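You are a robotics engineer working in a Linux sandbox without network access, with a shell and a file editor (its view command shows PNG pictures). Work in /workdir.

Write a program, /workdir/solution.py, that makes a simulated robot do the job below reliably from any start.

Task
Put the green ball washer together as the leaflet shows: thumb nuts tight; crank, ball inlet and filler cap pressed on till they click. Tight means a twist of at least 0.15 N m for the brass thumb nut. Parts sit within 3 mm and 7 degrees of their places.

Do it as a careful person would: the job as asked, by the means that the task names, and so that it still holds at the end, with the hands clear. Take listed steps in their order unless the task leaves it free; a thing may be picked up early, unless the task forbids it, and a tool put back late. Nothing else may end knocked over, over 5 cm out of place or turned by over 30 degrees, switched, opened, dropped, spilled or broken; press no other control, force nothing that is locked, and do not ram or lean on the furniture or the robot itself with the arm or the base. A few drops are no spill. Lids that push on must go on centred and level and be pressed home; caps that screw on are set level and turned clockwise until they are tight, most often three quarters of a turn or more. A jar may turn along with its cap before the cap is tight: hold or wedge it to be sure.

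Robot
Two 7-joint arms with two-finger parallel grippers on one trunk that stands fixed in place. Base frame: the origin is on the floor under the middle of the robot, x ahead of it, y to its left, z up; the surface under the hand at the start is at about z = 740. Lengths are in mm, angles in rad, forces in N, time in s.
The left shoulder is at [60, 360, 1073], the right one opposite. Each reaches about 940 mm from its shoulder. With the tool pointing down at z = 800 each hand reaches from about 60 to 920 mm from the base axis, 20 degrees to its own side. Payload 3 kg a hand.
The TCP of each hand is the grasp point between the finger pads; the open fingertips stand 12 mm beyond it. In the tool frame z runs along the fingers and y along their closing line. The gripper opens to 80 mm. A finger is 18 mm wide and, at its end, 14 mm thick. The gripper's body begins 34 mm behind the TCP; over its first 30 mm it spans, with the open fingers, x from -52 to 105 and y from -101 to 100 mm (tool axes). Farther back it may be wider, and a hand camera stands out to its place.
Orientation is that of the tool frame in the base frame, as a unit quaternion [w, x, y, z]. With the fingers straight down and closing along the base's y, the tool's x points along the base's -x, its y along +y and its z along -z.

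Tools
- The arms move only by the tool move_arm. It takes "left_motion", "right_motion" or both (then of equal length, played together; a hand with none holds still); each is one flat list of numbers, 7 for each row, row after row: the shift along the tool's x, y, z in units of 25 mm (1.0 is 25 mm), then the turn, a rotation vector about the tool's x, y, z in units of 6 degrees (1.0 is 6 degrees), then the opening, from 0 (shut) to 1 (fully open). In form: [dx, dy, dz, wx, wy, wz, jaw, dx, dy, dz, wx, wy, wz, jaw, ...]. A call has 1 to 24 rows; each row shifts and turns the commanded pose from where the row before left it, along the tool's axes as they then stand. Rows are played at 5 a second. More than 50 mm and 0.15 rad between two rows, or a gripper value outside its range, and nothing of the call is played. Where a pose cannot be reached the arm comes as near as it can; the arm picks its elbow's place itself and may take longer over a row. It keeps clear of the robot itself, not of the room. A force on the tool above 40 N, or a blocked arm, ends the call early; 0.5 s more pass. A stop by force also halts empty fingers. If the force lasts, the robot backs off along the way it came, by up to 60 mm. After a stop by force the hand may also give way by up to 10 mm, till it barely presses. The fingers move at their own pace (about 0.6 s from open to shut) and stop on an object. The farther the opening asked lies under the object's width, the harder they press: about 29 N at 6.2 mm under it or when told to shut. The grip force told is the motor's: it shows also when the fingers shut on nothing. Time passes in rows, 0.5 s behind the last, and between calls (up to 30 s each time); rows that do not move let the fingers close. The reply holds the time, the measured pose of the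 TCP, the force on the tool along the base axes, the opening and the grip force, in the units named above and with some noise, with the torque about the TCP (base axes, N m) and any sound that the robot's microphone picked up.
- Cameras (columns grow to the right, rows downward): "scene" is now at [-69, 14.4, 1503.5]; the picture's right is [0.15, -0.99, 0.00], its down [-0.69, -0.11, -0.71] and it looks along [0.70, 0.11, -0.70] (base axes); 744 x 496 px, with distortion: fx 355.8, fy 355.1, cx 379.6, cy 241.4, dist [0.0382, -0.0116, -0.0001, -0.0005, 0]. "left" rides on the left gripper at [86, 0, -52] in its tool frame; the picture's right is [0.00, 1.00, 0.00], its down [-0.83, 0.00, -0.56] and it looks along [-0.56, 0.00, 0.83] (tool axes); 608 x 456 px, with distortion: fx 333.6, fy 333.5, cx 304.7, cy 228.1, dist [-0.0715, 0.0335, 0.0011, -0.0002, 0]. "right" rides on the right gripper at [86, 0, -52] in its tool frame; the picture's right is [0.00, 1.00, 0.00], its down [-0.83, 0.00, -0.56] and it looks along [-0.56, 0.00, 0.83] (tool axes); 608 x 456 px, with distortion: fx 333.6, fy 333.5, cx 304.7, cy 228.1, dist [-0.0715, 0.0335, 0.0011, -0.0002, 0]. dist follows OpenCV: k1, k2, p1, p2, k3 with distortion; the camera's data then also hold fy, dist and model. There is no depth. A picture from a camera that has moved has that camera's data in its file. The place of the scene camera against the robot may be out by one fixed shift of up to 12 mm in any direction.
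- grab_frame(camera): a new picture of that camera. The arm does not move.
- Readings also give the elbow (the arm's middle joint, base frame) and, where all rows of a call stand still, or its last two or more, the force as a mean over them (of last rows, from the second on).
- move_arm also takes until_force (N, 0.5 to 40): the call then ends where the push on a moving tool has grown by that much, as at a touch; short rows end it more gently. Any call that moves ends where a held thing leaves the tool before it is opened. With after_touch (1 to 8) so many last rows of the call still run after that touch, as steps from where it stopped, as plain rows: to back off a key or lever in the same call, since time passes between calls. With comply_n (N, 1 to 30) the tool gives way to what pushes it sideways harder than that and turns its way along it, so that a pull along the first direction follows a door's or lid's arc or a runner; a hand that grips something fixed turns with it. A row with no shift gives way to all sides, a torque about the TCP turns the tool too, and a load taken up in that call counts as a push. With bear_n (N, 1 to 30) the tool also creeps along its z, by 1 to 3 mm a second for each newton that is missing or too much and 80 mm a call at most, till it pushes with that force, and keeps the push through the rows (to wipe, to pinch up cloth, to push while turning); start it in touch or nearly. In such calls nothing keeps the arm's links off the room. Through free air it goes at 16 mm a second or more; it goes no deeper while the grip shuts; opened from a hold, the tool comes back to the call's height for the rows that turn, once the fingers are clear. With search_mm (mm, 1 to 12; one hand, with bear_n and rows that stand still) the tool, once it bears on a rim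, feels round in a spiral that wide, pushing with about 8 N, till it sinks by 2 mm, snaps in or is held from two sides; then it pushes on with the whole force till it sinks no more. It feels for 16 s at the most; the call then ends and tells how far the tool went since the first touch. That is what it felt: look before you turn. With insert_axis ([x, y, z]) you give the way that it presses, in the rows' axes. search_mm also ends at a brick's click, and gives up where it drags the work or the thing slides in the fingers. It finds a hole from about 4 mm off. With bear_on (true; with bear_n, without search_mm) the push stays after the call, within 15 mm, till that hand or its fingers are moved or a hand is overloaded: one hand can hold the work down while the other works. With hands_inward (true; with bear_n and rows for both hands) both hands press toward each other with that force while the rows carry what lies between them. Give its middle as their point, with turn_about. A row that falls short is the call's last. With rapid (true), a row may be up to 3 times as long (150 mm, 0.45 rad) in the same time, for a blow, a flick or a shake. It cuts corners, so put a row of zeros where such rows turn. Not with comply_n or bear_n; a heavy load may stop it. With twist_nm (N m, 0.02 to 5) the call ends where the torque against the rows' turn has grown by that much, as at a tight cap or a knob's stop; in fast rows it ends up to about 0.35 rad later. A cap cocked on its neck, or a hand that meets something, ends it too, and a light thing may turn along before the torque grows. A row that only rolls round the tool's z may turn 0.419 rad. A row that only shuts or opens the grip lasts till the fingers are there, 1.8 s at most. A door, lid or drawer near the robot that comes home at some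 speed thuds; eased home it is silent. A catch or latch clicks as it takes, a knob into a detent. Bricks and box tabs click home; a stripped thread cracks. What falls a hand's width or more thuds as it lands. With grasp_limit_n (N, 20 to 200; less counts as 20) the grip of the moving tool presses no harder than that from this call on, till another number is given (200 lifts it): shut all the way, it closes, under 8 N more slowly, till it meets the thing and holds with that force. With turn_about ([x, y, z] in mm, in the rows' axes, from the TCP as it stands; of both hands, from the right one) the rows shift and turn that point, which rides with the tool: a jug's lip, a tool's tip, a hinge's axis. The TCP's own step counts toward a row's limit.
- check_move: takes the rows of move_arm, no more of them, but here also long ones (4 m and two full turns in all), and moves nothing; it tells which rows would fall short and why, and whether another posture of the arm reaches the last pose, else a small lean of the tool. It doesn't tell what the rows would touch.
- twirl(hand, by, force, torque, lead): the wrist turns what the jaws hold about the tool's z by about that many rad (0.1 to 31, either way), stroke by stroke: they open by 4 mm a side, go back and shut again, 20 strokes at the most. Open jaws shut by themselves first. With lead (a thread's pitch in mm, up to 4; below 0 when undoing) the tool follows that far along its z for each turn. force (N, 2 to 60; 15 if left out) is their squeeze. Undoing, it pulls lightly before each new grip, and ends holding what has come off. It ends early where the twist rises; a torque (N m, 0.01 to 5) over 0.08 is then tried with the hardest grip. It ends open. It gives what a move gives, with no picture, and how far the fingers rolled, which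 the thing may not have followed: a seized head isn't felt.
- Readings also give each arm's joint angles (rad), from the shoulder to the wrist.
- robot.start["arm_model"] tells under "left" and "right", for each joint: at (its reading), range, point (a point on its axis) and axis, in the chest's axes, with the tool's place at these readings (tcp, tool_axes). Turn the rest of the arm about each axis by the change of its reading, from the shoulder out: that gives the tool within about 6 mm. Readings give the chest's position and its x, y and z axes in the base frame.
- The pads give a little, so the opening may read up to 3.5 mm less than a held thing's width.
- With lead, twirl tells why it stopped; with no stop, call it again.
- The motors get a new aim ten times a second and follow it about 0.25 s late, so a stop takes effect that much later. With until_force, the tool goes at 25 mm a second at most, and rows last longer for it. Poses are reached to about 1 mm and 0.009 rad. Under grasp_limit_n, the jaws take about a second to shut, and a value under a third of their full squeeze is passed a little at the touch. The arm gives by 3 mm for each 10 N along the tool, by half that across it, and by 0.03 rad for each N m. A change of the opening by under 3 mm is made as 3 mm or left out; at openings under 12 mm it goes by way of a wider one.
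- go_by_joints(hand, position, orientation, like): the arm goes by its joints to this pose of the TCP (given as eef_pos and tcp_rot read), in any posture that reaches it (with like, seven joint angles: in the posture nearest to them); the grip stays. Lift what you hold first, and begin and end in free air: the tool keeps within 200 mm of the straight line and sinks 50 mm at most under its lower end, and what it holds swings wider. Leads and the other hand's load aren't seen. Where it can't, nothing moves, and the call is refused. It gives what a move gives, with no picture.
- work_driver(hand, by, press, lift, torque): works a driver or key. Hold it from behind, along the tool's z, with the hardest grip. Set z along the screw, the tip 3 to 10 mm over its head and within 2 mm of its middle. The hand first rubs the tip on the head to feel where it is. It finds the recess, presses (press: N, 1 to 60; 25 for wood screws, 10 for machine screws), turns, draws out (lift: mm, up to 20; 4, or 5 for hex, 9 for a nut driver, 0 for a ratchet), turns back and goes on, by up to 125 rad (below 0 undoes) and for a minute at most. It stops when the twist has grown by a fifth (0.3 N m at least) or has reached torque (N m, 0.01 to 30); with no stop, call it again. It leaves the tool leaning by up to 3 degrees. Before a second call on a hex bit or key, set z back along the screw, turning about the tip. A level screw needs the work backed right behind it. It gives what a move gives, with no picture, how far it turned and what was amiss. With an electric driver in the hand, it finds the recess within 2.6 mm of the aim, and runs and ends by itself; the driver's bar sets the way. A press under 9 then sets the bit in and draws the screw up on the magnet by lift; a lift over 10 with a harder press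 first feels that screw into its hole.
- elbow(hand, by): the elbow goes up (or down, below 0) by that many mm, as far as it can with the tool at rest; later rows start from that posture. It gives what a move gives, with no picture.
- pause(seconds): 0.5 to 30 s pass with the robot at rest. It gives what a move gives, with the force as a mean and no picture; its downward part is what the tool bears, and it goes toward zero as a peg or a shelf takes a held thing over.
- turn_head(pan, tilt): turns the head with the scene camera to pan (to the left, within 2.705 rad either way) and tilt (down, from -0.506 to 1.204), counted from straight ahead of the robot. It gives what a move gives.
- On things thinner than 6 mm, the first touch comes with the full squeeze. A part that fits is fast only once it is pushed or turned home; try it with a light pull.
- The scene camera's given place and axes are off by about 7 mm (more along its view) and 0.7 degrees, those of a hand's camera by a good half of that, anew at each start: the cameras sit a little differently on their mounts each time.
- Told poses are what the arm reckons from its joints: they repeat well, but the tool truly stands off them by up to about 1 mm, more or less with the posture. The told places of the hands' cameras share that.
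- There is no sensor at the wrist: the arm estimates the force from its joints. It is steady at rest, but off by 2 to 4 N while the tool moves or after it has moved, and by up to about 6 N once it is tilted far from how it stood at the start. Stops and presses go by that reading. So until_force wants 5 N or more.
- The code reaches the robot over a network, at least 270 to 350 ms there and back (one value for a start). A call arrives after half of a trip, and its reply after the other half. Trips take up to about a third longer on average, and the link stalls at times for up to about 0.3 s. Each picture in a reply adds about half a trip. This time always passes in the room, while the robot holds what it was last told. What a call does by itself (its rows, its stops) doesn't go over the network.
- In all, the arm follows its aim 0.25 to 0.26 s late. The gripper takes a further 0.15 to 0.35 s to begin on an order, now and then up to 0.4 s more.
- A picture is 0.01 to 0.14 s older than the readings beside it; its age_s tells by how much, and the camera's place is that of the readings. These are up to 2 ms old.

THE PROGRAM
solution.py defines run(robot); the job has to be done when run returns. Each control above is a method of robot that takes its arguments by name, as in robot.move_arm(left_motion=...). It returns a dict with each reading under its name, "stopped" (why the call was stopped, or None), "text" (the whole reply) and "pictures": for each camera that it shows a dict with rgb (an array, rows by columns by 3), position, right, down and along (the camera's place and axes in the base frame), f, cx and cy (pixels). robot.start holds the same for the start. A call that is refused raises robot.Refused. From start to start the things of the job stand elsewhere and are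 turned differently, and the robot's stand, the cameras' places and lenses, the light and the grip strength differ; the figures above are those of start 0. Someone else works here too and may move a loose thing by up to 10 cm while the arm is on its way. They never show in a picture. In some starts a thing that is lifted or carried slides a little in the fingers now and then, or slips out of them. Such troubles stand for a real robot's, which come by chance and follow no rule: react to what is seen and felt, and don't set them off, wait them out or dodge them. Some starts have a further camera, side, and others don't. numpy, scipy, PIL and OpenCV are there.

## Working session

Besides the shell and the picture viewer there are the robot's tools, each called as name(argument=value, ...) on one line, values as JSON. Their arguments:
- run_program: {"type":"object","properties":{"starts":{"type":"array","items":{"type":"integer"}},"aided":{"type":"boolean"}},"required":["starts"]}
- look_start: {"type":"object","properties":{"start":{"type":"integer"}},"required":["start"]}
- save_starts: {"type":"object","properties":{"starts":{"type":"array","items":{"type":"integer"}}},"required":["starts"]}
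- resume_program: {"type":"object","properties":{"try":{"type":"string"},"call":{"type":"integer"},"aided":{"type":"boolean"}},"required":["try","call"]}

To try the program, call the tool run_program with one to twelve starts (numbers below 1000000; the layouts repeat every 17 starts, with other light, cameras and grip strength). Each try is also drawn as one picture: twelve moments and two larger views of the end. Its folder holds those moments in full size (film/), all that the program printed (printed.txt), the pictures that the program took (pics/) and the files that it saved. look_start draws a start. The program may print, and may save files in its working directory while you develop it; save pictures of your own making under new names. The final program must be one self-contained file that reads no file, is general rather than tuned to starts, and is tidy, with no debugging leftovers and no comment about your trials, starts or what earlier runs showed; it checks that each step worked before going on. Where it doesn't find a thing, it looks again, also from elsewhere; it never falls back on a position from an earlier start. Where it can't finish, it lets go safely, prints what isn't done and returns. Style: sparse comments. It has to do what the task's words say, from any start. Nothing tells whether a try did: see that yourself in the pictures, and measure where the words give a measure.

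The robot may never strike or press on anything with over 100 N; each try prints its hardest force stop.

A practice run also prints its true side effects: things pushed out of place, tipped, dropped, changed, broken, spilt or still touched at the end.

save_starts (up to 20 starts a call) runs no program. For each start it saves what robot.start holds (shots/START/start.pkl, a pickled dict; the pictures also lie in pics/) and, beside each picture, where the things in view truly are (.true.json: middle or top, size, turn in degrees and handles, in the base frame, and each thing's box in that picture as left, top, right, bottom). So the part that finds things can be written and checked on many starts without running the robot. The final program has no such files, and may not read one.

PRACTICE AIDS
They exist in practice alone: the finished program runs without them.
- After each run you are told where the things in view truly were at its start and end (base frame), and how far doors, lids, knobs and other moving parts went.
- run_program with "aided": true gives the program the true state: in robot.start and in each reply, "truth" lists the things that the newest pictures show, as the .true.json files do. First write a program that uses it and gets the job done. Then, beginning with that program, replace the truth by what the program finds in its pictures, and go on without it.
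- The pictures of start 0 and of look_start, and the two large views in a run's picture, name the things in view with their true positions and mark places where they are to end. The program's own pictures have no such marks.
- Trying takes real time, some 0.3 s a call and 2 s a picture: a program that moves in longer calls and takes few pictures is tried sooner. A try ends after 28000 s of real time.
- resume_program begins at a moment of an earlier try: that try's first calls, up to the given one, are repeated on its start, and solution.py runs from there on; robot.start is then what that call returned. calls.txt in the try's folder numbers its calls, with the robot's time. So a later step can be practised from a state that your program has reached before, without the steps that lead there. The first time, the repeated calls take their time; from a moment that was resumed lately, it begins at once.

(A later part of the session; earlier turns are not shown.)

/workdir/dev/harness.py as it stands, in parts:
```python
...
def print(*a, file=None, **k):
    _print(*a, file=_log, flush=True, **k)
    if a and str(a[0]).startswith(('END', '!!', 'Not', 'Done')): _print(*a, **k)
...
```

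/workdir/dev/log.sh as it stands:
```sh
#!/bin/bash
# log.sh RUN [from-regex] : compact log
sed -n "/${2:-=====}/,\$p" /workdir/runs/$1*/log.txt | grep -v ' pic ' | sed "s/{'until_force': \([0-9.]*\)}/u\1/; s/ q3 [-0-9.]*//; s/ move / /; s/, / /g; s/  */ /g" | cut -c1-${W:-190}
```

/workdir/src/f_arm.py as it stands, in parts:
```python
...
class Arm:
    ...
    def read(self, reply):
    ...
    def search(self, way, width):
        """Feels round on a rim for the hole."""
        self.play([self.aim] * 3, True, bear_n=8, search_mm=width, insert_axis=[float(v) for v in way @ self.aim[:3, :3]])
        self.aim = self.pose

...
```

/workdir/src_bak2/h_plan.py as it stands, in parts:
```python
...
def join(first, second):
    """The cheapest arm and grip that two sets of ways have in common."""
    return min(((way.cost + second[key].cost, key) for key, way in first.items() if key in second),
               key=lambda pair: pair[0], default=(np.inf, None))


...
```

```bash
cd /workdir; python3 dev/sum.py 031 'crank|lid|nut|cap|inlet|sign' 330
```

```text
== crank
   117 Rw19.4 r0/0.7 pressed 16 [1.6 -67.18 67.02] True =0.37 [-0.2 -1.0 -0.3 | -0.2 -0.2 0.2] True
   118 Rw19.4 r0/0.5 pressed 16 [1.72 -67.38 67.11] True =0.3 [-0.2 -2.4 -0.4 | -0.8 0 0] True
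   120 Rw19.4 r0/-0.3 pressed 16 [1.94 -65.46 67.54] True =0.26 [-0.2 1.3 -0.5 | -0.5 -0.1 0.1] True
   121 Rw19.4 r0/0.4 pressed 16 [1.29 -66.47 66.88] True =0.38 [0 -1.6 0.1 | 0.4 0 -0.1] True
   122 Rw19.4 r0/2.1 pressed 16 [1.49 -68.44 66.71] True =0.39 [-0.2 -0.3 -0.2 | 0.2 -0.6 0.7] True
   123 Rw19.4 r0/1.3 pressed 16 [1.8 -67.87 66.43] True =0.3 [-0.2 -1.3 -0.2 | -0.2 -0.3 0.5] True
   124 Rw19.4 r0/6.8 S[1.69 -5.38 -1.02] =0.34 [0 1.4 -0.2 | -0.1 -0.1 0.1] True
   125 Rw19.4 r0/12.6 S[3.35 -12.04 -1.7 ] SLID [0 0 -2.9 | 0.1 6.9 -0.1] 1.23 first 1.22 r0/13.5 S[0.53 -1.25 -1.81] pressed 16 [0.54 -67.82 65.21] True =0.29 [0.2 0.3 0.2 | 0.8 0 -0.4] True
   126 Rw19.4 SLID [-0.1 0.1 1.4 | 0 -0.8 0] 1.78 first 1.04 r0/-0.2 pressed 16 [1.17 -66.63 67.91] pressed 25 [4.76 -54.49 65.9 ] True =0.22 [-0.2 0 -0.2 | -0.1 -0.3 0.2] True
   127 Rw19.4 r0/1.3 pressed 16 [1.1 -67.5 67.12] True =0.4 [0.1 -0.8 0.2 | 0.6 -0.2 0.2] True
== lid
   117 Lw70.6 T:the fingers missed the lid. Lw70.6 Lw70.6 r0/0.4 =1.88 [0 0.2 -0.7 | 0.1 0.1 -0.1]
   118 Lw70.6 r0/-0.0 =1.85 [0.4 0 -0.2 | 0 0 0.1]
   120 Lw70.6 r0/16.1 S[-2.63 0.29 16.04] r0/16.1 S[-1.66 01 15.73] r0/15.8 S[4.78 -2.96 15.86] T:the lid does not go in. Lw70.6 r0/16.0 S[-1.03 -0.88 05] =1.81 [0.2 0.1 -0.3 | 0 0.2 0.1]
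   121 Lw70.6 T:the lid slipped out of the fingers. Lw70.6 T:the lid slipped out of the fingers. Lw70.6 SLID [0.1 0 -0.7 | 0.3 0.3 -0.2] 1.47 first 1.35 r0/18.7 S[1.36 -1.25 16.13] r0/16.2 S[-0.73 -0.62 15.71] SLID [1.1 0 0 | 0.2 0.7 -0.2] 1.48 first 1.35 r0/15.4 S[-3.99 0.41 -0.65] =1.78 [0.5 0 -0.3 | 0.1 0.1 0.1]
   122 Lw70.6 SLID [0.5 0.1 -3.9 | 0.1 0 0.1] 1.42 first 1.37 r0/15.8 S[-2.09 2.21 13.22] r0/13.3 S[-1.86 -0.13 11.83] SLID [-0.1 -0.1 -15.6 | 0 6.1 0.1] 1.3 first 1.37 r0/0.7 =1.16 [0.2 0 0.1 | 0.3 0.7 0.1] =1.38 [0.6 0 1.1 | 0.2 0.6 0]
   123 Lw14 r0/0.6 =1.84 [0 -0.1 -0.1 | 0 0 0.1]
   124 Lw14 r0/16.6 S[1.25 3.28 15.58] SLID [0.8 0 0 | 0 0 -0.1] 1.37 first 1.16 r0/15.7 S[1.26 5.02 -0.43] =1.87 [0 -0.3 -0.5 | -0.1 0.1 0]
   125 Lw70.6 Lw70.6 Lw70.6 SLID [0.4 0 -3.9 | 0 -0.7 0] 1.78 first 1.79 r0/0.0 =1.8 [-0.1 -0.1 0.1 | 0.1 0 0]
   126 Lw70.6 r0/16.6 S[2.71 -0.2 14.02] SLID [-0.3 -0.4 -0.2 | -0.6 1.0 0.1] 1.31 first 1.34 r0/14.3 S[-0.89 01 13.02] SLID [-0.1 -0.1 0.9 | 0.1 1.0 0.1] 1.3 first 1.34 r0/14.1 S[-5.18 3.03 -2.34] =1.73 [0.3 0.6 -0.3 | 0.1 0 0.7]
   127 Lw70.6 r0/16.5 S[-1.53 -0.9 -0.14] =1.81 [0.5 -0.1 -0.4 | 0 0 0.1]
== near right thumb nut
   117 Rw22 r0/6.0 =1.67 [0.4 -0.2 -0.8 | -0.1 -0.3 0] True
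   118 Rw22 r0/6.0 =1.68 [0.4 -0.5 -0.4 | 0.1 -0.4 0] True
   120 Rw22 r0/10.7 S[-0.47 -1. 5.9 ] =1.63 [-0.2 -0.4 0.6 | 0.3 -0.3 0] True
   121 Lw22 r0/5.9 =1.35 [-0.6 0.8 -0.1 | -0.3 0.1 0] True
   122 Rw22 T:the fingers missed the thumb nut. Lw22 Lw22 r0/15.9 S[-2.6 -1.83 13.61] SLID [0 0.1 1.9 | 0 -0.8 0] 1.69 first 1.64 r0/16.0 S[0.23 4.61 10.89] r0/5.9 =1.64 [-0.2 0.1 6.2 | -0.1 -0.5 0] =1.63 [-0.2 -0.1 0 | 0 -0.3 0] True
   123 Rw22 T:the fingers missed the thumb nut. Lw22 r0/6.3 =1.5 [-0.2 0.2 -0.1 | -0.2 -0.1 0] True
   124 Rw22 SLID [0 0.3 -2.9 | 0 4.3 0] 1.42 first 0.92 r0/8.4 =0.93 [0 -0.2 8.0 | 0 -0.1 0] =0.59 [0.2 0.1 14.1 | 0 0 0] =0.54 [0.1 0 12.9 | 0 -0.1 0] =0.4 [0 0.1 -1.9 | 0 0 0] T:the near right thumb nut is not in i T:there is no way to bring the thumb n T:there is no way to bring the thumb n T:there is no way to bring the thumb n T:t
   125 Lw22 r0/6.2 =1.46 [-0.4 -0.3 -0.1 | -0.2 -0.3 0] True
   126 Lw22 r0/10.4 S[-0.76 0.2 6.08] =1.36 [0.9 -0.1 -0.3 | -0.3 -0.1 0] True
   127 Rw22 r0/6.1 =1.67 [-0.1 -0.3 -0.6 | 0 -0.2 0] True
== near left thumb nut
   117 Rw22 r0/10.4 S[0.26 0.37 5.4 ] =1.49 [-0.2 -0.1 -0.2 | 0 -0.3 0] True
   118 Lw22 r0/6.5 =0.51 [0 0 -1.4 | 0 0 0] =0.24 [0.3 0 9.5 | 0 0 0] =0.33 [-0.1 -0.1 0 | 0 0 0] T:the near left thumb nut is not in it Rw22 r0/11.9 S[-0.5 3.88 11.62] SLID [0.1 0 0.2 | 0 -4.1 0] 1.75 first 1.74 r0/12.3 S[0.18 -1.36 11.57] SLID [-0.2 0 0.5 | 0 -4.3 0] 1.79 first 1.74 r0/12.6 S[-6.88 1.44 -0.13] =0.63 [0 -0.4 12.1 | 0.
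   120 Rw22 r0/6.5 =1.13 [1.1 0 0.2 | -0.1 -0.2 0] True
   121 Rw22 r0/5.7 =1.49 [0 0 -0.7 | 0 -0.1 0] True
   122 Rw22 SLID [0.1 0 -0.1 | 0 -2.7 0] 1.64 first 1.66 r0/5.9 =1.67 [-0.2 -0.2 0.3 | 0.1 -0.1 0] True
   123 Rw22 r0/5.6 =1.49 [-0.1 0.2 -1.1 | 0.3 0.3 0] True
   125 Rw22 r0/6.7 =1.29 [0 -0.1 -0.9 | -0.4 -0.1 0] True
   126 Lw22 r0/6.1 =1.63 [0.3 -0.2 2.0 | -0.2 0.1 0] =1.48 [0.9 -0.2 0.2 | -0.2 -0.1 0] True
   127 Lw22 T:the thumb nut slipped out of the fin Lw22 r0/6.1 =1.58 [-0.3 0 0.3 | -0.1 -0.2 0] True
== far left thumb nut
   117 Lw22 r0/10.5 S[-0.47 0.71 6. ] =1.53 [-0.4 0.1 5.5 | -0.1 -0.7 0] =1.37 [-0.6 0.2 -0.3 | 0.4 -0.2 0] True
   120 Lw22 T:the thumb nut slipped out of the fin Lw22 r0/6.2 =1.35 [0.7 -0.9 0 | 0.2 -0.2 0] True
   121 Lw22 SLID [0.1 0 -0.1 | 0 -0.4 0] 1.43 first 1.7 r0/11.0 S[-0.84 0.96 6.31] =1.49 [-0.1 0.3 5.8 | 0.1 -0.7 0] =1.75 [-0.1 0.4 0 | -0.4 0.1 0] True
   122 Rw22~ Lw22 r0/6.3 =1.03 [-0.1 0.1 -1.1 | 0 -0.1 0] True
   123 Lw22 r0/10.3 S[0.53 0.96 5.7 ] =1.49 [-0.1 0.5 -0.4 | -0.3 -0.2 0] True
   125 Lw22 r0/6.2 =1.49 [-0.2 0.8 1.3 | -0.2 -0.3 0] True
   126 Lw22 r0/5.9 =1.71 [0.5 0.1 -0.1 | -0.4 -0.1 -0.1] True
   127 Lw22 T:the thumb nut slipped out of the fin Lw22 T:the thumb nut slipped out of the fin Lw22 T:the thumb nut slipped out of the fin Lw22 T:the thumb nut slipped out of the fin Lw22 T:the thumb nut slipped out of the fin Lw22 T:the thumb nut slipped out of the fin Lw22 T:the thumb nut slipped out of the fin Lw22 T:the thumb nut s
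== far right thumb nut
   117 Rw22 SLID [0.1 0 -0.1 | 0 -1.3 0] 1.35 first 1.51 r0/6.1 =1.58 [0 0.1 6.2 | 0.1 -0.3 0] =1.29 [0.5 0 -0.2 | -0.2 0.1 0] True
   120 Rw22 r0/12.4 S[-1.35 -1.12 8.28] =1.61 [-0.5 -0.5 6.8 | 0.1 -1.0 0] =1.37 [-0.7 -0.4 -0.1 | -0.4 -0.1 0] True
   121 Rw22 SLID [-0.1 -0.1 0 | 0 0.2 0] 1.59 first 1.78 r0/5.5 =1.57 [-0.3 0.5 5.5 | 0 -0.5 0] =1.48 [-0.1 0.4 0 | -0.2 -0.4 0] True
   122 Rw22 r0/10.8 S[-1.51 -0.28 5.98] =1.61 [-0.1 -0.3 5.3 | -0.1 -0.4 0] =0.4 [0.1 0 5.5 | -0.1 0 0] =0.25 [0.1 0.1 14.6 | 0 0 0] =0.16 [0 0 3.8 | 0 0 0] T:the far right thumb nut is not in it Lw17.302210964701047~ Rw22 T:the thumb nut slipped out of the fin Rw22 T:the thumb nut slipped out of the fin Rw22 T:there is no room to take
   123 Rw22 r0/6.2 =1.6 [-0.2 0.3 5.6 | 0.1 -0.7 0] =1.54 [-0.1 0.5 0.3 | 0 -0.2 0] True
   125 Rw22 SLID [-0.1 0 0.1 | 0 -0.6 0] 1.57 first 1.7 r0/6.8 =1.59 [-0.5 0.1 6.5 | -0.2 -0.9 0] =1.24 [1.4 0.4 1.0 | -0.5 -0.1 0] True
   126 Lw22 r0/6.2 =1.45 [0 0.3 0.4 | -0.1 -0.2 0] True
== filler cap
   117 Lw30 r0/0.2 =1.45 [-0.2 0.3 -0.2 | 0 -0.3 0] True
   120 Lw30 r0/6.1 S[-1.91 0.84 1.31] pressed [-1.33 0.59 0.21] True =1.54 [-0.4 0.1 0 | -0.1 -0.2 0.1] True
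   121 Lw30 r0/4.9 S[-1.85 0.82 1.61] pressed [-0.72 0.66 -0. ] True =1.57 [-0.5 -0.1 0.4 | -0.1 -0.2 0] True
   123 Lw30 r0/7.4 S[-1.92 0.51 1.41] pressed [-2.19 0.56 0.31] True =1.54 [-0.3 0.4 -0.1 | 0.1 -0.2 0] True
   125 Lw30 r0/1.4 pressed [1.34 0.64 0.31] True =1.53 [0 -0.6 1.0 | -0.1 -0.1 0] True
   126 Lw30 r0/6.5 S[-2.42 0.17 1.71] pressed [-1.34 0.3 0.38] True =1.58 [-0.2 0.3 -0.1 | 0 -0.3 0] True
== ball inlet
   117 Lw58 r0/1.4 pressed [-0.93 1.14 0.18] True =1.73 [-0.9 0.5 0.3 | 0 0.1 0] True
   120 Lw58 r0/1.3 pressed [-0.88 01 0.19] True =1.72 [-0.4 0 0.4 | -0.1 0.3 0] True
   121 Lw58 r0/1.5 pressed [0.36 0.27 07] True =1.77 [-0.3 0 0.6 | 0 0.3 0] True
   123 Lw58 r0/1.5 pressed [-0.42 0.67 0.17] True =1.77 [-0.3 0.3 0.2 | -0.1 0.3 0.1] True
   125 Lw58 T:the ball inlet slipped out of the fi Lw58~ Rw58~ Lw58 Lw58 r0/1.4 pressed [02 -0.68 08] True =1.74 [-0.7 -0.6 2.0 | 0.3 0.1 0] True
   126 Lw58 r0/1.5 pressed [-0.31 0.5 08] True =1.72 [-0.2 0.2 0.4 | 0.1 0.3 0] True
== sign
   117 Lw60 Lw60 Lw60 Lw60 Lw60
   120 Lw60 r0/19.3 S[0.33 -0.23 0.1 ] =1.89 [0 -0.3 -1.1 | -0.1 -1.3 -0.1]
   121 Lw60 r0/7.2 S[-0.72 0.95 7.2 ] SLID [0.2 0 -7.5 | 0.2 -0.4 -0.1] 1.76 first 1.52 r0/-0.3 =1.6 [1.4 -0.4 -1.4 | 0 0.9 -0.1]
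   123 Lw60 r0/19.6 S[1.56 -0.42 0.8 ] =1.88 [1.8 -0.1 -0.3 | 0 1.2 -0.1]
   125 Lw60 r0/19.2 S[-0.16 1.38 -0.29] =1.78 [-0.1 0.8 0.7 | 0.2 -0.4 -0.1]
   126 Lw60 r0/19.7 S[-3.31 0.28 09] =1.86 [-0.3 0.7 -1.0 | -0.2 -0.6 -0.2]
```

```bash
cd /workdir; tail -12 runs/031_start115/log.txt | cut -c1-250; echo; W=200 dev/log.sh 031_start117 '===== sign' | head -50; ls runs/031_start117 | head -30
```

```text
     spot lower bearing [ 650.9 -118.7  748.6] up [ 0  0 -1] yaw 107 0.44+0.76 vis 0.00 range 294 next [0 1 0] 0.45+0.66
     spot lower bearing [ 650.9 -118.7  748.6] up [ 0  0 -1] yaw 107 0.44+0.76 vis 0.00 range 294 next [0 1 0] 0.45+0.66
     spot lower bearing [ 650.9 -118.7  748.6] up [ 0  0 -1] yaw 107 0.44+0.76 vis 0.00 range 294 next [0 1 0] 0.45+0.66
     spot lower bearing [ 650.9 -118.7  748.6] up [ 0  0 -1] yaw 107 0.44+0.76 vis 0.00 range 294 next [0 1 0] 0.45+0.66
     spot lower bearing [ 650.9 -118.7  748.6] up [ 0  0 -1] yaw 107 0.44+0.76 vis 0.00 range 294 next [0 1 0] 0.45+0.66
     spot lower bearing [ 650.9 -118.7  748.6] up [ 0  0 -1] yaw 107 0.44+0.76 vis 0.00 range 294 next [0 1 0] 0.45+0.66
     spot lower bearing [ 650.9 -118.7  748.6] up [ 0  0 -1] yaw 107 0.44+0.76 vis 0.00 range 294 next [0 1 0] 0.45+0.66
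     spot lower bearing [ 650.9 -118.7  748.6] up [ 0  0 -1] yaw 107 0.44+0.76 vis 0.00 range 294 next [0 1 0] 0.45+0.66
     spot lower bearing [ 650.9 -118.7  748.6] up [ 0  0 -1] yaw 107 0.44+0.76 vis 0.00 range 294 next [0 1 0] 0.45+0.66
     spot lower bearing [ 650.9 -118.7  748.6] up [ 0  0 -1] yaw 107 0.44+0.76 vis 0.00 range 294 next [0 1 0] 0.45+0.66
     spot lower bearing [ 650.9 -118.7  748.6] up [ 0  0 -1] yaw 107 0.44+0.76 vis 0.00 range 294 next [0 1 0] 0.45+0.66
     spot lower bearing [ 650.9 -118.7  748.6] up [ 0  0 -1] yaw 107 0.44+0.76 vis 0.00 range 294 next [0 1 0] 0.45+0.66

===== sign
PLAN sign 0.2s cost 0.4 left w60 tool [774.8 415.7 807.5 | 0.0 -0.0 8.6] -> [726.7 49.0 907.3 | 0.0 -0.0 0.1]
 #569 1227s l n15 [773.4 415.5 902.2] F[-1.7 0.4 -0.4] o72.2 g0.0 
 #570 1230s l n10 [774.6 415.3 853.1] F[-1.4 2.4 0.9] o72.2 g0.0 u12.0 
 spot sign [774.8 416. 780.5] up [0 0 1] yaw 9 0.50+0.61 vis 1.00 range 155 next [0 0 1] 0.46+0.55
 observe 0.4s LOST sign [774.75 415.74 780.51]
 #572 1233s l n5 [740.5 411.9 918.2] F[-1.5 2.4 0.0] o80.0 g0.0 
 spot sign [775. 416.6 780.5] up [0 0 1] yaw 9 0.55+0.81 vis 1.00 range 235 next [0 0 1] 0.55+0.79
 spot sign [775.1 416.6 780.5] up [0 0 1] yaw 9 0.31+0.93 vis 0.06 range 235 
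 spot sign [775.1 416.6 780.5] up [0 0 1] yaw 9 0.31+0.90 vis 0.06 range 235 
 spot sign [775.1 416.6 780.5] up [0 0 1] yaw 9 0.31+0.90 vis 0.06 range 235 
 observe 0.4s 
 #574 1237s l n12 [765.6 431.4 881.3] F[-1.1 1.5 0.7] o80.0 g0.0 
 spot sign [775.2 416.5 780.5] up [0 0 1] yaw -171 0.77+0.87 vis 1.00 range 195 next [0 0 1] 0.69+0.85
 observe 0.2s +sign 
PLAN sign 0.2s cost 2.2 left w60 tool [775.2 416.5 807.5 | 0.0 -0.0 9.0] -> [726.7 49.0 907.3 | -0.0 -0.0 -179.9]
 #576 1242s l n13 [775.5 416.3 853.1] F[-0.8 1.5 1.8] o72.0 g0.0 
 spot sign [774.9 416. 780.5] up [0 0 1] yaw 10 0.49+0.62 vis 1.00 range 154 next [0 0 1] 0.42+0.55
 observe 0.5s LOST sign [775.19 416.46 780.51]
 #578 1244s l n5 [740.8 413.3 917.2] F[-0.8 1.0 -1.2] o80.0 g0.0 
 spot sign [881.1 681.5 742.5] up [1 0 0] yaw -90 0.61+0.88 vis 0.88 range 422 next [1 0 0] 0.60+0.87
 spot sign [774.9 416.4 780.5] up [0 0 1] yaw 9 0.55+0.77 vis 1.00 range 234 next [0 0 1] 0.55+0.76
 spot sign [809.4 676.6 742.5] up [1 0 0] yaw -180 0.63+0.60 vis 0.55 range 386 next [1 0 0] 0.63+0.60
 spot sign [749.7 681.4 742.5] up [1 0 0] yaw -90 0.47+0.55 vis 0.17 range 371 next [1 0 0] 0.47+0.55
 observe 2.6s 
 #580 1251s l n12 [766.0 431.9 881.2] F[-1.1 1.5 0.9] o80.0 g0.0 
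 spot sign [775.1 416.6 780.5] up [0 0 1] yaw -171 0.80+0.87 vis 1.00 range 194 next [0 0 1] 0.70+0.88
 observe 0.2s +sign 
PLAN sign 0.2s cost 2.2 left w60 tool [775.1 416.6 807.5 | 0.0 -0.0 8.9] -> [726.7 49.0 907.3 | -0.0 -0.0 -179.9]
 #582 1255s l n13 [775.5 416.2 851.8] F[-2.4 1.9 0.2] o72.0 g0.0 
 spot sign [774.7 416.2 780.5] up [0 0 1] yaw 10 0.50+0.55 vis 1.00 range 153 next [0 0 1] 0.45+0.56
 observe 0.5s LOST sign [775.13 416.64 780.51]
 #584 1258s l n5 [740.2 413.6 917.7] F[0.4 1.4 0.2] o80.0 g0.0 
 spot sign [880.9 681.7 742.5] up [1 0 0] yaw -90 0.61+0.86 vis 0.88 range 422 next [1 0 0] 0.61+0.86
 spot sign [774.8 416.4 780.5] up [0 0 1] yaw 9 0.55+0.82 vis 1.00 range 235 next [0 0 1] 0.54+0.81
 spot sign [808.8 676.5 742.5] up [1 0 0] yaw -180 0.63+0.62 vis 0.55 range 386 next [1 0 0] 0.63+0.62
 spot sign [755.7 676.3 742.5] up [1 0 0] yaw 0 0.47+0.54 vis 0.23 range 369 next [1 0 0] 0.47+0.54
 observe 2.4s 
 #586 1264s l n12 [766.3 432.3 880.5] F[-2.2 0.0 1.4] o80.0 g0.0 
 spot sign [775.5 416.5 780.5] up [0 0 1] yaw -171 0.78+0.87 vis 1.00 range 195 next [0 0 1] 0.69+0.87
 observe 0.3s +sign 
PLAN sign 0.2s cost 2.2 left w60 tool [775.5 416.5 807.5 | 0.0 -0.0 8.9] -> [726.7 49.0 907.3 | -0.0 -0.0 -179.9]
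 #588 1268s l n13 [775.6 416.5 853.1] F[-1.7 3.0 0.3] o72.0 g0.1 
 spot sign [775.2 416. 780.5] up [0 0 1] yaw 7 0.48+0.58 vis 1.00 range 154 next [0 0 1] 0.42+0.50
 observe 0.5s LOST sign [775.5 416.5 780.51]
 #590 1271s l n5 [740.7 413.5 917.8] F[-1.1 2.3 -0.7] o80.0 g0.0 
 spot sign [774.9 416.5 780.5] up [0 0 1] yaw 9 0.56+0.82 vis 1.00 range 235 next [0 0 1] 0.54+0.83
 spot sign [878.3 682. 742.5] up [1 0 0] yaw -90 0.60+0.71 vis 0.85 range 421 next [1 0 0] 0.60+0.71
 spot sign [809.3 676.9 742.5] up [1 0 0] yaw -180 0.62+0.60 vis 0.55 range 386 next [1 0 0] 0.62+0.60
 spot sign [946.1 677. 742.5] up [1 0 0] yaw 180 0.54+0.61 vis 0.80 range 457 next [1 0 0] 0.54+0.61
log.txt
pics
printed.txt
solution.py
state_0036_survey.pkl
state_0054_s0.pkl
state_0075_s1.pkl
state_0093_s2.pkl
state_0127_s3.pkl
state_0156_s4.pkl
state_0172_s5.pkl
state_0191_s6.pkl
state_0214_s7.pkl
state_0258_s8.pkl
state_0308_s9.pkl
state_0383_s10.pkl
state_0456_s11.pkl
state_0530_s12.pkl
state_0550_s13.pkl
state_0568_s14.pkl
```

```bash
cd /workdir; W=170 dev/log.sh 031_start118 '===== near left' | head -90
```

```text
===== near left thumb nut
PLAN near left thumb nut 1.0s cost 2.6 left w22 tool [546.8 -173.3 755.6 | -0.0 -0.0 -45.0] -> [642.6 111.3 860.4 | -0.0 -0.0 -29.2]
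 #300 678s r n23 [429.7 -470.9 1020.6] F[-0.3 2.4 0.1] o28.6 g0.0 
 #301 683s l n22 [546.3 -172.4 841.2] F[1.3 2.3 -1.9] o33.7 g0.1 
 observe 0.1s nut0.0 nut1.0 
 #303 684s l n1 [547.0 -172.3 841.1] F[1.8 2.7 -1.5] o33.7 g0.0 
 #304 689s l n18 [547.0 -172.4 754.7] F[1.3 0.3 -1.4] o33.7 g0.0 u10 
 #305 690s l n1 [547.1 -172.4 754.9] F[1.5 0.2 -1.1] o20.7 g37.9 
 fit thumb nut [-1.0 -0.0 0.0 | 0.0 0.1 0.0] share 0.82 like 0.85
 #307 694s l n12 [547.6 -172.2 865.6] F[1.3 0.4 -0.5] o20.7 g38.3 
 fit thumb nut [0.1 0.1 -0.0 | -0.0 0.2 -0.0] share 0.81 like 0.83
 #309 698s l n15 [642.4 111.6 900.3] F[0.5 0.0 -2.6] o20.7 g38.1 
 #310 700s l n4 [642.5 111.1 881.3] F[1.7 0.5 -1.6] o20.7 g38.2 u12.0 
 fit thumb nut [-0.1 0.0 -0.0 | 0.0 0.0 -0.0] share 0.83 like 0.89
 washer [0.16 0.87 0.6 ] [0.43 0.64]
 #312 702s l n2 [643.2 112.1 874.3] F[0.3 2.0 -1.4] o20.7 g38.2 
 #313 704s l n7 [643.5 111.5 866.2] F[1.6 0.2 -0.4] o20.7 g38.0 u8 stopped in row 5 (left hand): TOUCH
 rise 0.0 left 6.5
 swing 80.0 -160.0
 #314 706s l n9 [644.4 111.3 865.7] F[6.8 -1.8 -1.6] o20.7 g38.2 {'rapid': True} 
 #315 711s l n13 [643.4 111.7 865.9] F[0.0 0.4 -1.4] o29.9 g0.0 {'rapid': True} 
 #316 714s l n13 [644.2 111.2 864.7] F[6.5 -0.5 -2.2] o20.7 g38.0 {'rapid': True} 
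 #317 719s l n13 [643.1 111.1 864.9] F[1.6 0.2 1.8] o29.6 g0.1 {'rapid': True} 
 #318 722s l n13 [644.2 111.2 864.1] F[7.2 -1.2 -0.7] o19.7 g38.5 {'rapid': True} 
 #319 727s l n13 [643.7 111.7 863.3] F[2.0 1.6 -0.5] o29.6 g0.0 {'rapid': True} 
 #320 730s l n13 [644.5 111.1 862.3] F[5.1 1.4 0.0] o20.7 g37.8 {'rapid': True} 
 #321 734s l n13 [643.6 110.6 862.7] F[1.8 -0.6 -0.7] o29.9 g0.0 {'rapid': True} 
 #322 738s l n13 [644.1 111.1 861.4] F[2.7 3.0 0.7] o20.7 g37.7 {'rapid': True} 
 #323 742s l n13 [644.4 110.9 861.3] F[0.8 -0.3 -1.6] o29.9 g0.0 {'rapid': True} 
 #324 746s l n13 [644.1 111.3 859.9] F[2.9 2.8 0.9] o19.7 g38.0 {'rapid': True} 
 #325 750s l n13 [643.9 109.9 859.6] F[1.0 0.8 0.9] o29.6 g0.1 {'rapid': True} 
 #326 753s l n13 [644.4 111.1 858.9] F[3.0 5.2 0.4] o20.7 g38.5 {'rapid': True} 
 #327 758s l n13 [644.0 110.0 858.3] F[0.6 0.2 -1.4] o29.9 g0.1 {'rapid': True} 
 #328 761s l n13 [644.7 111.0 857.2] F[5.7 4.4 0.4] o20.7 g38.4 {'rapid': True} 
 #329 765s l n13 [644.0 109.2 857.5] F[3.0 0.9 -1.5] o29.9 g0.1 {'rapid': True} 
 #330 769s l n13 [645.4 110.9 857.2] F[5.3 4.2 1.3] o19.7 g37.9 {'rapid': True} 
 #331 773s l n13 [644.6 110.2 857.2] F[-0.1 2.7 3.9] o29.9 g1.4 {'rapid': True} 
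 #332 778s l n13 [639.4 110.4 857.0] F[-1.1 0.8 4.0] o0.0 g30.3 {'rapid': True} stopped in row 13 (left hand): the held thing left the tool; the commanded pose is now the
 #333 779s l n1 [639.6 110.8 857.0] F[2.3 0.9 0.2] o27.9 g0.1 
 #334 781s l n5 [640.3 111.1 887.4] F[1.3 0.6 -1.0] o27.9 g0.1 
 washer [-1.06 -0.05 -0.08] [0. 0.07]
 seated 0.51 [0.0 0.0 -1.4 | 0.0 0.0 0.0] False
 #336 787s l n24 [643.1 114.3 944.5] F[0.9 -0.2 -1.4] o27.9 g0.0 
 #337 789s l n6 [643.0 114.0 959.1] F[2.8 -0.7 -3.1] o27.9 g0.0 
 washer [ 0.71 -1.29 -0.39] [0.26 0.22]
 #339 792s l n6 [679.2 52.8 1047.0] F[2.4 0.1 -1.7] o27.9 g0.0 
 #341 795s l n10 [641.3 114.0 959.2] F[2.1 1.5 -0.8] o27.9 g0.1 
 washer [ 0.93 -1.67 -0.16] [0.31 0.17]
 seated 0.24 [0.3 0.0 9.5 | -0.0 0.0 0.0] False
 #343 800s l n18 [645.0 112.7 958.2] F[2.1 0.7 -0.4] o27.9 g0.0 
 washer [ 0.61 -0.65 0.06] [0.34 0.23]
 seated 0.33 [-0.1 -0.1 -0.0 | 0.0 -0.0 -0.0] False
Trouble: the near left thumb nut is not in its seat.
 #345 804s l n10 [609.7 114.5 920.5] F[1.2 0.1 -2.2] o79.9 g0.1 
 spot thumb nut [660.2 112.6 851.4] up [0 0 1] yaw -0 0.84+0.90 vis 0.94 range 187 next [-1 0 0] 0.81+0.72
 observe 0.6s +thumb nut 
PLAN near left thumb nut 1.1s cost 3.1 right w22 tool [597.9 -285.5 755.7 | 0.0 -0.0 15.0] -> [642.7 112.2 860.4 | 0.0 -0.0 1.4]
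 #347 810s l n19 [429.4 470.6 1019.6] F[1.5 0.7 -2.0] o79.9 g0.1 
 #348 814s r n12 [597.1 -285.6 839.4] F[-2.4 1.0 0.6] o34.3 g0.1 
 observe 0.1s nut0.5 nut0.0 
 #350 815s r n1 [596.9 -285.9 839.8] F[-2.7 0.9 0.5] o34.3 g0.0 
 #351 819s r n17 [596.5 -286.2 756.1] F[-0.6 1.8 2.1] o34.3 g0.1 u10 
 #352 821s r n1 [596.5 -286.0 756.1] F[-0.2 1.4 2.1] o19.7 g38.0 
 fit thumb nut [0.1 -0.0 0.0 | -0.0 -0.2 -0.0] share 0.87 like 0.87
 #354 824s r n12 [596.4 -286.2 866.3] F[0.3 1.5 -0.3] o19.7 g38.1 
 fit thumb nut [0.1 -0.0 0.0 | -0.0 -0.1 -0.0] share 0.83 like 0.87
 #356 829s r n18 [641.8 112.6 901.3] F[-0.6 0.8 0.1] o19.7 g37.8 
 #357 831s r n4 [641.4 111.9 882.9] F[-0.1 1.4 3.5] o19.7 g38.3 u12.0 
 fit thumb nut [-0.1 0.1 0.0 | -0.0 -0.2 0.0] share 0.83 like 0.92
 washer [ 1.42 -0.63 0.01] [0.26 0.23]
 #359 834s r n8 [635.5 54.3 1029.0] F[-0.5 2.9 -0.3] o19.7 g37.6 
 #361 837s r n7 [642.2 112.5 900.6] F[-1.2 0.4 0.5] o19.7 g37.8 
 #362 839s r n4 [642.0 112.5 882.3] F[-2.3 0.4 0.8] o19.7 g38.4 u12.0 
 fit thumb nut [0.0 -0.0 0.0 | -0.0 -0.2 -0.0] share 0.83 like 0.91
 washer [ 1.34 -0.29 -0.1 ] [0.24 0.16]
 #364 842s r n8 [635.5 54.0 1028.9] F[-0.5 1.0 1.5] o19.7 g38.1 
 #366 845s r n7 [641.1 112.7 900.0] F[-1.3 1.2 2.6] o19.7 g38.5 
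 #367 846s r n4 [641.9 112.6 882.8] F[-1.6 1.1 1.9] o19.7 g37.9 u12.0 
 fit thumb nut [-0.0 -0.0 0.0 | 0.0 -0.2 -0.0] share 0.84 like 0.92
 washer [ 1.63 -0.2 -0.12] [0.24 0.19]
 #369 849s r n8 [635.0 53.5 1029.0] F[-0.9 2.4 0.2] o19.7 g38.1 
 #371 852s r n7 [641.7 112.0 900.5] F[0.8 1.2 -0.3] o19.7 g37.9 
 #372 854s r n4 [642.1 111.8 883.0] F[-0.4 1.2 0.4] o19.7 g38.3 u12.0 
 #373 855s r n2 [642.2 111.9 875.9] F[0.2 1.1 0.4] o19.7 g38.1 
 #374 857s r n3 [642.2 111.9 875.8] F[0.7 1.3 0.6] o19.7 g37.8 
 #375 858s r n3 [642.0 112.8 876.3] F[0.1 1.7 0.6] o19.7 g37.8 
 #376 859s r n3 [642.1 112.0 876.1] F[-0.6 1.0 0.2] o19.7 g37.7 
 #377 861s r n7 [642.4 112.2 872.7] F[0.0 2.2 0.2] o19.7 g38.0 u8 stopped in row 4 (right hand): TOUCH
 rise 0.0 left 11.9
 #378 878s r n3 [641.4 116.1 872.4] F[-5.5 0.5 10.4] o19.7 g37.9 {'bear_n': 8 'search_mm': 3 'insert_axis': [-0.013115033522556123 0.00275980175716968 0.9999101856616739]
```

```bash
cd /workdir; tail -3 runs/031_start117/log.txt | cut -c1-200; wc -l runs/031_start11[57]/log.txt; cat > /tmp/nz.py <<'E'
import sys,glob,re
for d in sorted(glob.glob('/workdir/runs/'+sys.argv[1]+'*')):
    L=open(d+'/log.txt').read().split('\n')[:6000]
    cur=None
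    for l in L:
        if l.startswith('PLAN') and 'nut' in l: goal=re.search(r'-> \[(\S+) (\S+) (\S+)',l).groups(); name=l[5:20]
        if l.strip().startswith('swing'): cur=[]; head=l.strip()
        elif cur is not None:
            m=re.match(r' +#\d+ \d+s move (.) n(\d+) \[(\S+), (\S+), (\S+)\] F\[(\S+), (\S+), (\S+)\].* o(\S+) g',l)
            if m and 'rapid' in l: cur.append((m.group(1),int(m.group(2)),*map(float,m.groups()[2:])))
            elif l.strip().startswith('M'): pass
            else:
                if cur:
                    z0=float(goal[2])
                    big=[c for c in cur if c[1]>1]; small=[c for c in cur if c[1]==1]
                    print(d[-3:],name,cur[0][0],head,'z',' '.join(f'{c[4]-z0:.1f}'+('o' if c[8]>26 else '') for c in big),'| pries n',len(small),' '.join(f'{c[8]:.0f}' for c in small[-12:]), 'end z %.1f'%(cur[-1][4]-z0), 'xy %.1f %.1f'%(cur[-1][2]-cur[0][2],cur[-1][3]-cur[0][3]))
                cur=None
E
python3 /tmp/nz.py 031
```

```text
     spot sign [774.8 416.6 780.5] up [0 0 1] yaw 9 0.31+0.90 vis 0.06 range 234 
     spot sign [774.8 416.6 780.5] up [0 0 1] yaw 9 0.31+0.90 vis 0.06 range 234 
     spot sign [774.8 416.6 780.5] up [0 0 1] yaw 9 0.31+0.90 vis 0.06 range 234 
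  2555 runs/031_start115/log.txt
  3920 runs/031_start117/log.txt
  6475 total
117 near right thum r swing 165.0 -75.0 z 6.0o 5.7 4.5o 4.7 3.2o 3.1 2.7o 2.1 1.1o 0.7 0.0o -0.5 -1.2o -1.9 -2.2o -2.3 -2.7o -2.9 -2.6o | pries n 11 21 21 21 20 20 20 21 21 20 20 21 end z -3.3 xy 0.1 0.3
117 near left thumb r swing 160.0 -80.0 z 5.4o 5.2 4.0o 3.7 3.4o 2.6 1.8o 1.6 0.0o -0.3 -0.3o -1.0 -1.3o -2.1 -2.8o -3.1 -2.1o -2.4 -2.0o | pries n 35 21 21 21 20 20 20 20 21 21 20 20 21 end z -2.6 xy 0.0 0.3
117 far left thumb  l swing 70.0 -170.0 z 3.8 3.6o 2.9 2.7o 1.3 0.5o -0.3 -0.7o -1.1 -0.9o -1.9 -2.1o -3.0 -4.3o -4.6 -3.4o -3.9 -3.3o -4.1o | pries n 25 21 21 21 21 21 21 20 20 20 21 20 21 end z -4.1 xy 2.1 -1.2
117 far right thumb l swing 70.0 -60.0 z 6.5o 5.8 6.6o 5.2 4.5o 4.6 4.3o 3.6 3.3o 3.0 3.2o 2.0 2.2o 1.5 1.8o 1.2 0.5o -0.4 -0.3o -0.8 0.1o -1.4 -0.6o -2.0 -1.7o -3.0 -2.5o -3.6 -3.4o -3.6 -2.4o -3.4 -3.2o -2.8 -2.7o -3.4 -3.1o | pries n 9 21 21 20 20 21 21 20 20 21 end z -3.4 xy 2.7 -2.3
118 near right thum r swing 165.0 -75.0 z 5.9o 4.4 3.9o 3.1 2.6o 1.7 1.6o 0.7 0.1o -0.6 -0.7o -1.7 -2.0o -2.6 -3.0o -3.0 -3.0o -3.1 -3.0o -3.1 | pries n 8 20 20 20 21 21 20 20 20 end z -2.9 xy 0.2 -0.1
118 near left thumb l swing 80.0 -160.0 z 5.3 5.5o 4.3 4.5o 3.7 2.9o 1.9 2.3o 1.0 0.9o -0.5 -0.8o -1.5 -2.1o -3.2 -2.9o -3.2 -3.2o -3.4 | pries n 0  end z -3.4 xy -5.0 -0.9
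120 near right thum r swing 165.0 -75.0 z 6.0o 4.8 4.4o 3.3 3.8o 2.6 3.1o 1.7 2.0o 0.4 0.7o -0.3 -0.5o -2.0 -1.5o -2.2 -1.5o -2.3 -1.5o -1.7 | pries n 9 21 20 20 20 21 21 20 20 21 end z -1.9 xy 1.1 0.6
120 near left thumb r swing 160.0 -80.0 z 5.0o 4.2 3.9o 2.8 2.2o 1.1 1.2o 0.3 0.5o -0.9 -1.1o -1.9 -1.5o -2.4 -1.9o -2.4 -1.7o -2.2 -1.6o -2.0 -1.7o | pries n 7 20 20 21 21 20 20 21 end z -1.7 xy 1.5 -3.6
120 far left thumb  l swing 70.0 -170.0 z 6.7 6.0o 5.6 5.4o 4.4 3.4o 3.3 2.6o 1.7 1.8o 1.2 0.2o -0.3 -0.2o -1.9 -1.9o -2.8 -2.6o -2.2 -1.9o | pries n 4 21 20 20 21 end z -2.0 xy 0.8 2.9
120 far right thumb l swing 70.0 -60.0 z 5.4o 5.0 5.2o 5.1 4.8o 4.5 3.6o 3.4 2.9o 2.9 2.2o 2.3 2.2o 1.8 2.0o 1.0 0.8o 0.2 0.7o -0.9 -0.9o -1.0 -1.6o -1.8 -1.7o -2.3 -3.0o -3.1 -3.3o -3.3 -3.2o -3.3 -3.2o -3.2 -3.3o -3.4 -2.9o -3.2 -3.3o | pries n 8 21 20 20 21 21 20 20 20 end z -2.9 xy 1.6 -1.8
121 near right thum l swing 70.0 -170.0 z 4.8 4.3o 3.8 3.4o 2.6 1.4o 1.3 0.6o 0.3 -0.6o -1.0 -1.8o -2.1 -2.7o -2.8 -3.0o -2.7 -3.2o -3.1 | pries n 12 21 21 21 20 20 20 21 21 21 20 20 21 end z -3.0 xy 1.1 4.1
121 near left thumb r swing 160.0 -80.0 z 5.9o 5.2 4.8o 4.2 3.8o 3.1 2.3o 1.8 1.9o 0.8 0.4o -0.1 -0.7o -1.6 -1.7o -2.5 -1.8o -2.4 -2.2o | pries n 18 20 20 20 20 20 20 20 21 21 20 20 21 end z -2.3 xy -1.3 -1.1
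121 far left thumb  l swing 70.0 -170.0 z 2.6 2.6o 1.9 1.6o 1.0 0.3o -0.4 -1.0o -1.8 -2.0o -2.7 -3.6o -4.1 -5.1o -5.1 -5.1o -5.0 -5.4o | pries n 18 21 21 21 21 21 20 20 21 21 20 20 21 end z -4.9 xy -1.2 -1.4
121 far right thumb l swing 70.0 -60.0 z 7.1o 6.3 7.5o 6.7 6.4o 6.0 6.1o 6.0 7.1o 5.7 5.8o 5.5 6.1o 5.1 6.1o 5.4 6.4o 6.2 5.9o 5.9 6.1o 5.7 6.3o 5.6 6.6o 5.7 6.3o 5.1 5.3o 6.3 4.8o 5.5 7.0o 6.9o | pries n 18 20 20 21 20 20 20 20 21 20 20 20 21 end z 5.8 xy 0.6 -0.6
122 near right thum l swing 70.0 -170.0 z 5.8 5.0o 5.0 4.0o 3.6 3.1o 2.8 2.4o 1.4 1.2o 0.4 -0.6o -1.4 -1.8o -2.3 -3.7o -3.8 -3.5o -2.7 -2.9o | pries n 5 21 21 20 20 21 end z -2.7 xy 0.2 0.0
122 near left thumb r swing 160.0 -80.0 z 4.9o 4.4 4.2o 3.2 3.6o 2.7 1.6o 1.1 -0.3o 0.0 -1.3o -1.3 -2.1o -2.3 -2.3o -2.4 -3.1o -3.3 -4.2o | pries n 7 21 21 21 21 20 21 21 end z -3.9 xy -0.9 0.1
122 far left thumb  l swing 70.0 -170.0 z 4.9 3.6o 3.2 2.8o 2.3 1.5o 1.1 0.3o 0.2 -0.6o -0.8 -2.1o -2.2 -3.5o -3.9 -4.0o -5.4 -5.3o -4.1 -4.6o | pries n 6 21 21 21 20 21 21 end z -4.6 xy -2.5 2.4
122 far right thumb l swing 70.0 -60.0 z 6.1o 6.4 5.8o 6.5 6.8o 7.0 7.1o 6.5 6.9o 6.4 6.1o 6.0 6.9o 6.8 6.2o 6.2 6.3o 6.7 7.5o 6.5 6.2o 6.5 6.1o 6.3 6.6o 6.5 6.3o 6.4 6.5o 6.5 6.3o 6.6o 0.4o 1.3o 0.1o 0.1o -0.1o 0.6o 0.9o | pries n 117 0 0 0 0 0 0 0 0 0 0 0 0 end z 1.0 xy 0.3 2.1
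123 near right thum l swing 70.0 -170.0 z 5.4 4.8o 4.4 3.8o 3.3 2.3o 1.7 1.8o 0.9 -0.1o -0.6 -0.9o -1.7 -1.7o -2.4 -3.1o -3.2 -3.2o -3.0 -3.2o | pries n 8 21 20 20 21 21 20 20 21 end z -3.0 xy 0.9 -0.9
123 near left thumb r swing 160.0 -80.0 z 4.2o 3.7 3.2o 2.8 2.6o 1.4 1.1o 0.5 0.5o -0.6 -0.7o -1.5 -2.5o -3.0 -3.4o -3.3 -3.3o -3.4 -3.4o | pries n 26 21 21 21 20 20 20 20 21 21 20 20 21 end z -3.3 xy 1.5 2.8
123 far left thumb  l swing 70.0 -170.0 z 3.6 2.8o 2.1 2.3o 1.0 0.8o 0.3 -0.9o -1.5 -1.8o -2.2 -2.9o -3.2 -3.1o -3.1 -3.1o -3.2 -3.0o | pries n 11 20 20 20 20 20 20 20 20 20 21 21 end z -3.1 xy 1.9 -1.9
123 far right thumb l swing 70.0 -60.0 z 4.8o 4.6 4.9o 4.6 5.4o 4.5 4.7o 4.8 4.6o 4.7 5.2o 4.4 4.3o 3.7 4.8o 4.3 4.0o 3.6 5.2o 4.6 4.9o 4.4 5.0o 4.5 5.1o 5.1 4.8o 4.5 6.3o 4.7 5.4o 4.8 5.1o 5.3o | pries n 15 19 19 19 19 19 20 20 20 20 20 20 20 end z 5.3 xy 0.5 -1.7
125 near right thum l swing 70.0 -170.0 z 5.7 5.2o 4.7 4.0o 3.6 2.8o 3.0 2.0o 1.5 0.8o 0.5 -0.6o -1.0 -1.4o -2.1 -2.7o -2.5 -2.6o -2.5 -2.6o | pries n 9 21 21 20 20 21 21 20 20 21 end z -2.5 xy -0.9 0.9
125 near left thumb r swing 160.0 -80.0 z 7.7o 6.5 6.2o 5.2 4.4o 4.1 4.0o 2.9 2.1o 1.2 1.7o 0.8 -0.2o -0.5 -1.6o -2.1 -2.1o -1.9 -2.0o -2.0 -2.0o -2.0 | pries n 4 21 20 20 21 end z -2.0 xy -0.7 3.2
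125 far left thumb  l swing 70.0 -170.0 z 4.7 4.2o 3.8 3.1o 2.1 2.2o 0.9 0.9o 0.1 -0.1o -1.1 -1.3o -1.6 -1.7o -1.4 -1.6o -1.5 -1.4o -1.5 -1.5o | pries n 8 21 20 20 21 21 20 20 21 end z -1.5 xy -2.8 1.3
125 far right thumb l swing 70.0 -60.0 z 6.5o 6.0 5.5o 5.1 4.7o 3.9 4.4o 4.0 3.6o 3.4 3.2o 2.3 2.8o 1.9 1.5o 1.2 0.6o 0.6 0.8o 0.1 -0.6o -0.4 -0.4o -0.7 -0.4o -0.7 -0.5o -0.7 -0.7o -0.8 -0.6o -0.6 -0.6o -0.5 -0.2o -0.4 -0.3o -0.6 | pries n 6 20 21 21 21 20 20 end z -0.9 xy 4.0 2.1
126 near right thum l swing 80.0 -160.0 z 5.6 5.5o 4.6 3.5o 3.3 2.9o 1.9 1.6o 0.7 0.6o -0.5 -0.7o -1.8 -2.4o -3.3 -2.7o -3.4 -3.1o -3.0 | pries n 6 20 21 21 21 20 21 end z -2.9 xy -2.2 1.8
126 near left thumb l swing 75.0 -165.0 z 3.8 3.6o 2.7 3.0o 1.6 1.9o 0.7 0.5o -0.5 -1.5o -1.9 -2.7o -3.4 -2.8o | pries n 0  end z -2.8 xy -3.6 0.3
126 near left thumb l swing 75.0 -165.0 z 2.1 1.1o 0.6 0.3o 0.6 0.6o 0.5 | pries n 8 21 21 20 21 21 21 20 21 end z 0.5 xy -0.6 0.2
126 far left thumb  l swing 80.0 -160.0 z 4.4 4.4o 3.2 2.6o 2.5 1.3o 1.2 0.8o -0.2 -0.4o -1.2 -1.9o -2.3 -2.8o -3.2 -3.2o -3.1 -3.3o -3.4 | pries n 12 21 21 20 20 20 20 20 21 21 20 20 21 end z -3.3 xy -2.3 -4.9
126 far right thumb l swing 70.0 -170.0 z 5.1 5.5o 4.0 2.8o 2.2 1.3o 1.5 1.2o 0.1 -0.3o -1.2 -1.7o -2.2 -3.3o -3.3 -3.4o -3.2 -3.3o -3.3 -3.1o | pries n 7 20 21 21 21 20 20 21 end z -3.2 xy -2.4 -3.0
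127 near right thum r swing 165.0 -75.0 z 6.0o 4.9 5.0o 4.6 3.5o 2.5 1.9o 1.4 0.9o 0.3 0.7o -0.5 -1.3o -2.5 -2.5o -2.9 -3.2o -3.6 -3.0o -3.3 | pries n 9 21 21 20 20 21 21 20 20 21 end z -3.4 xy 1.8 1.6
127 near left thumb l swing 80.0 -160.0 z 6.0 4.9o 4.5 4.5o 4.1 3.2o 2.8 2.4o 1.6 0.7o 0.0 -0.5o -0.6 -1.6o -1.8 -2.8o -2.8 -2.6o -2.4 -2.9o | pries n 7 20 20 21 21 20 20 21 end z -2.9 xy -0.6 -0.1
```

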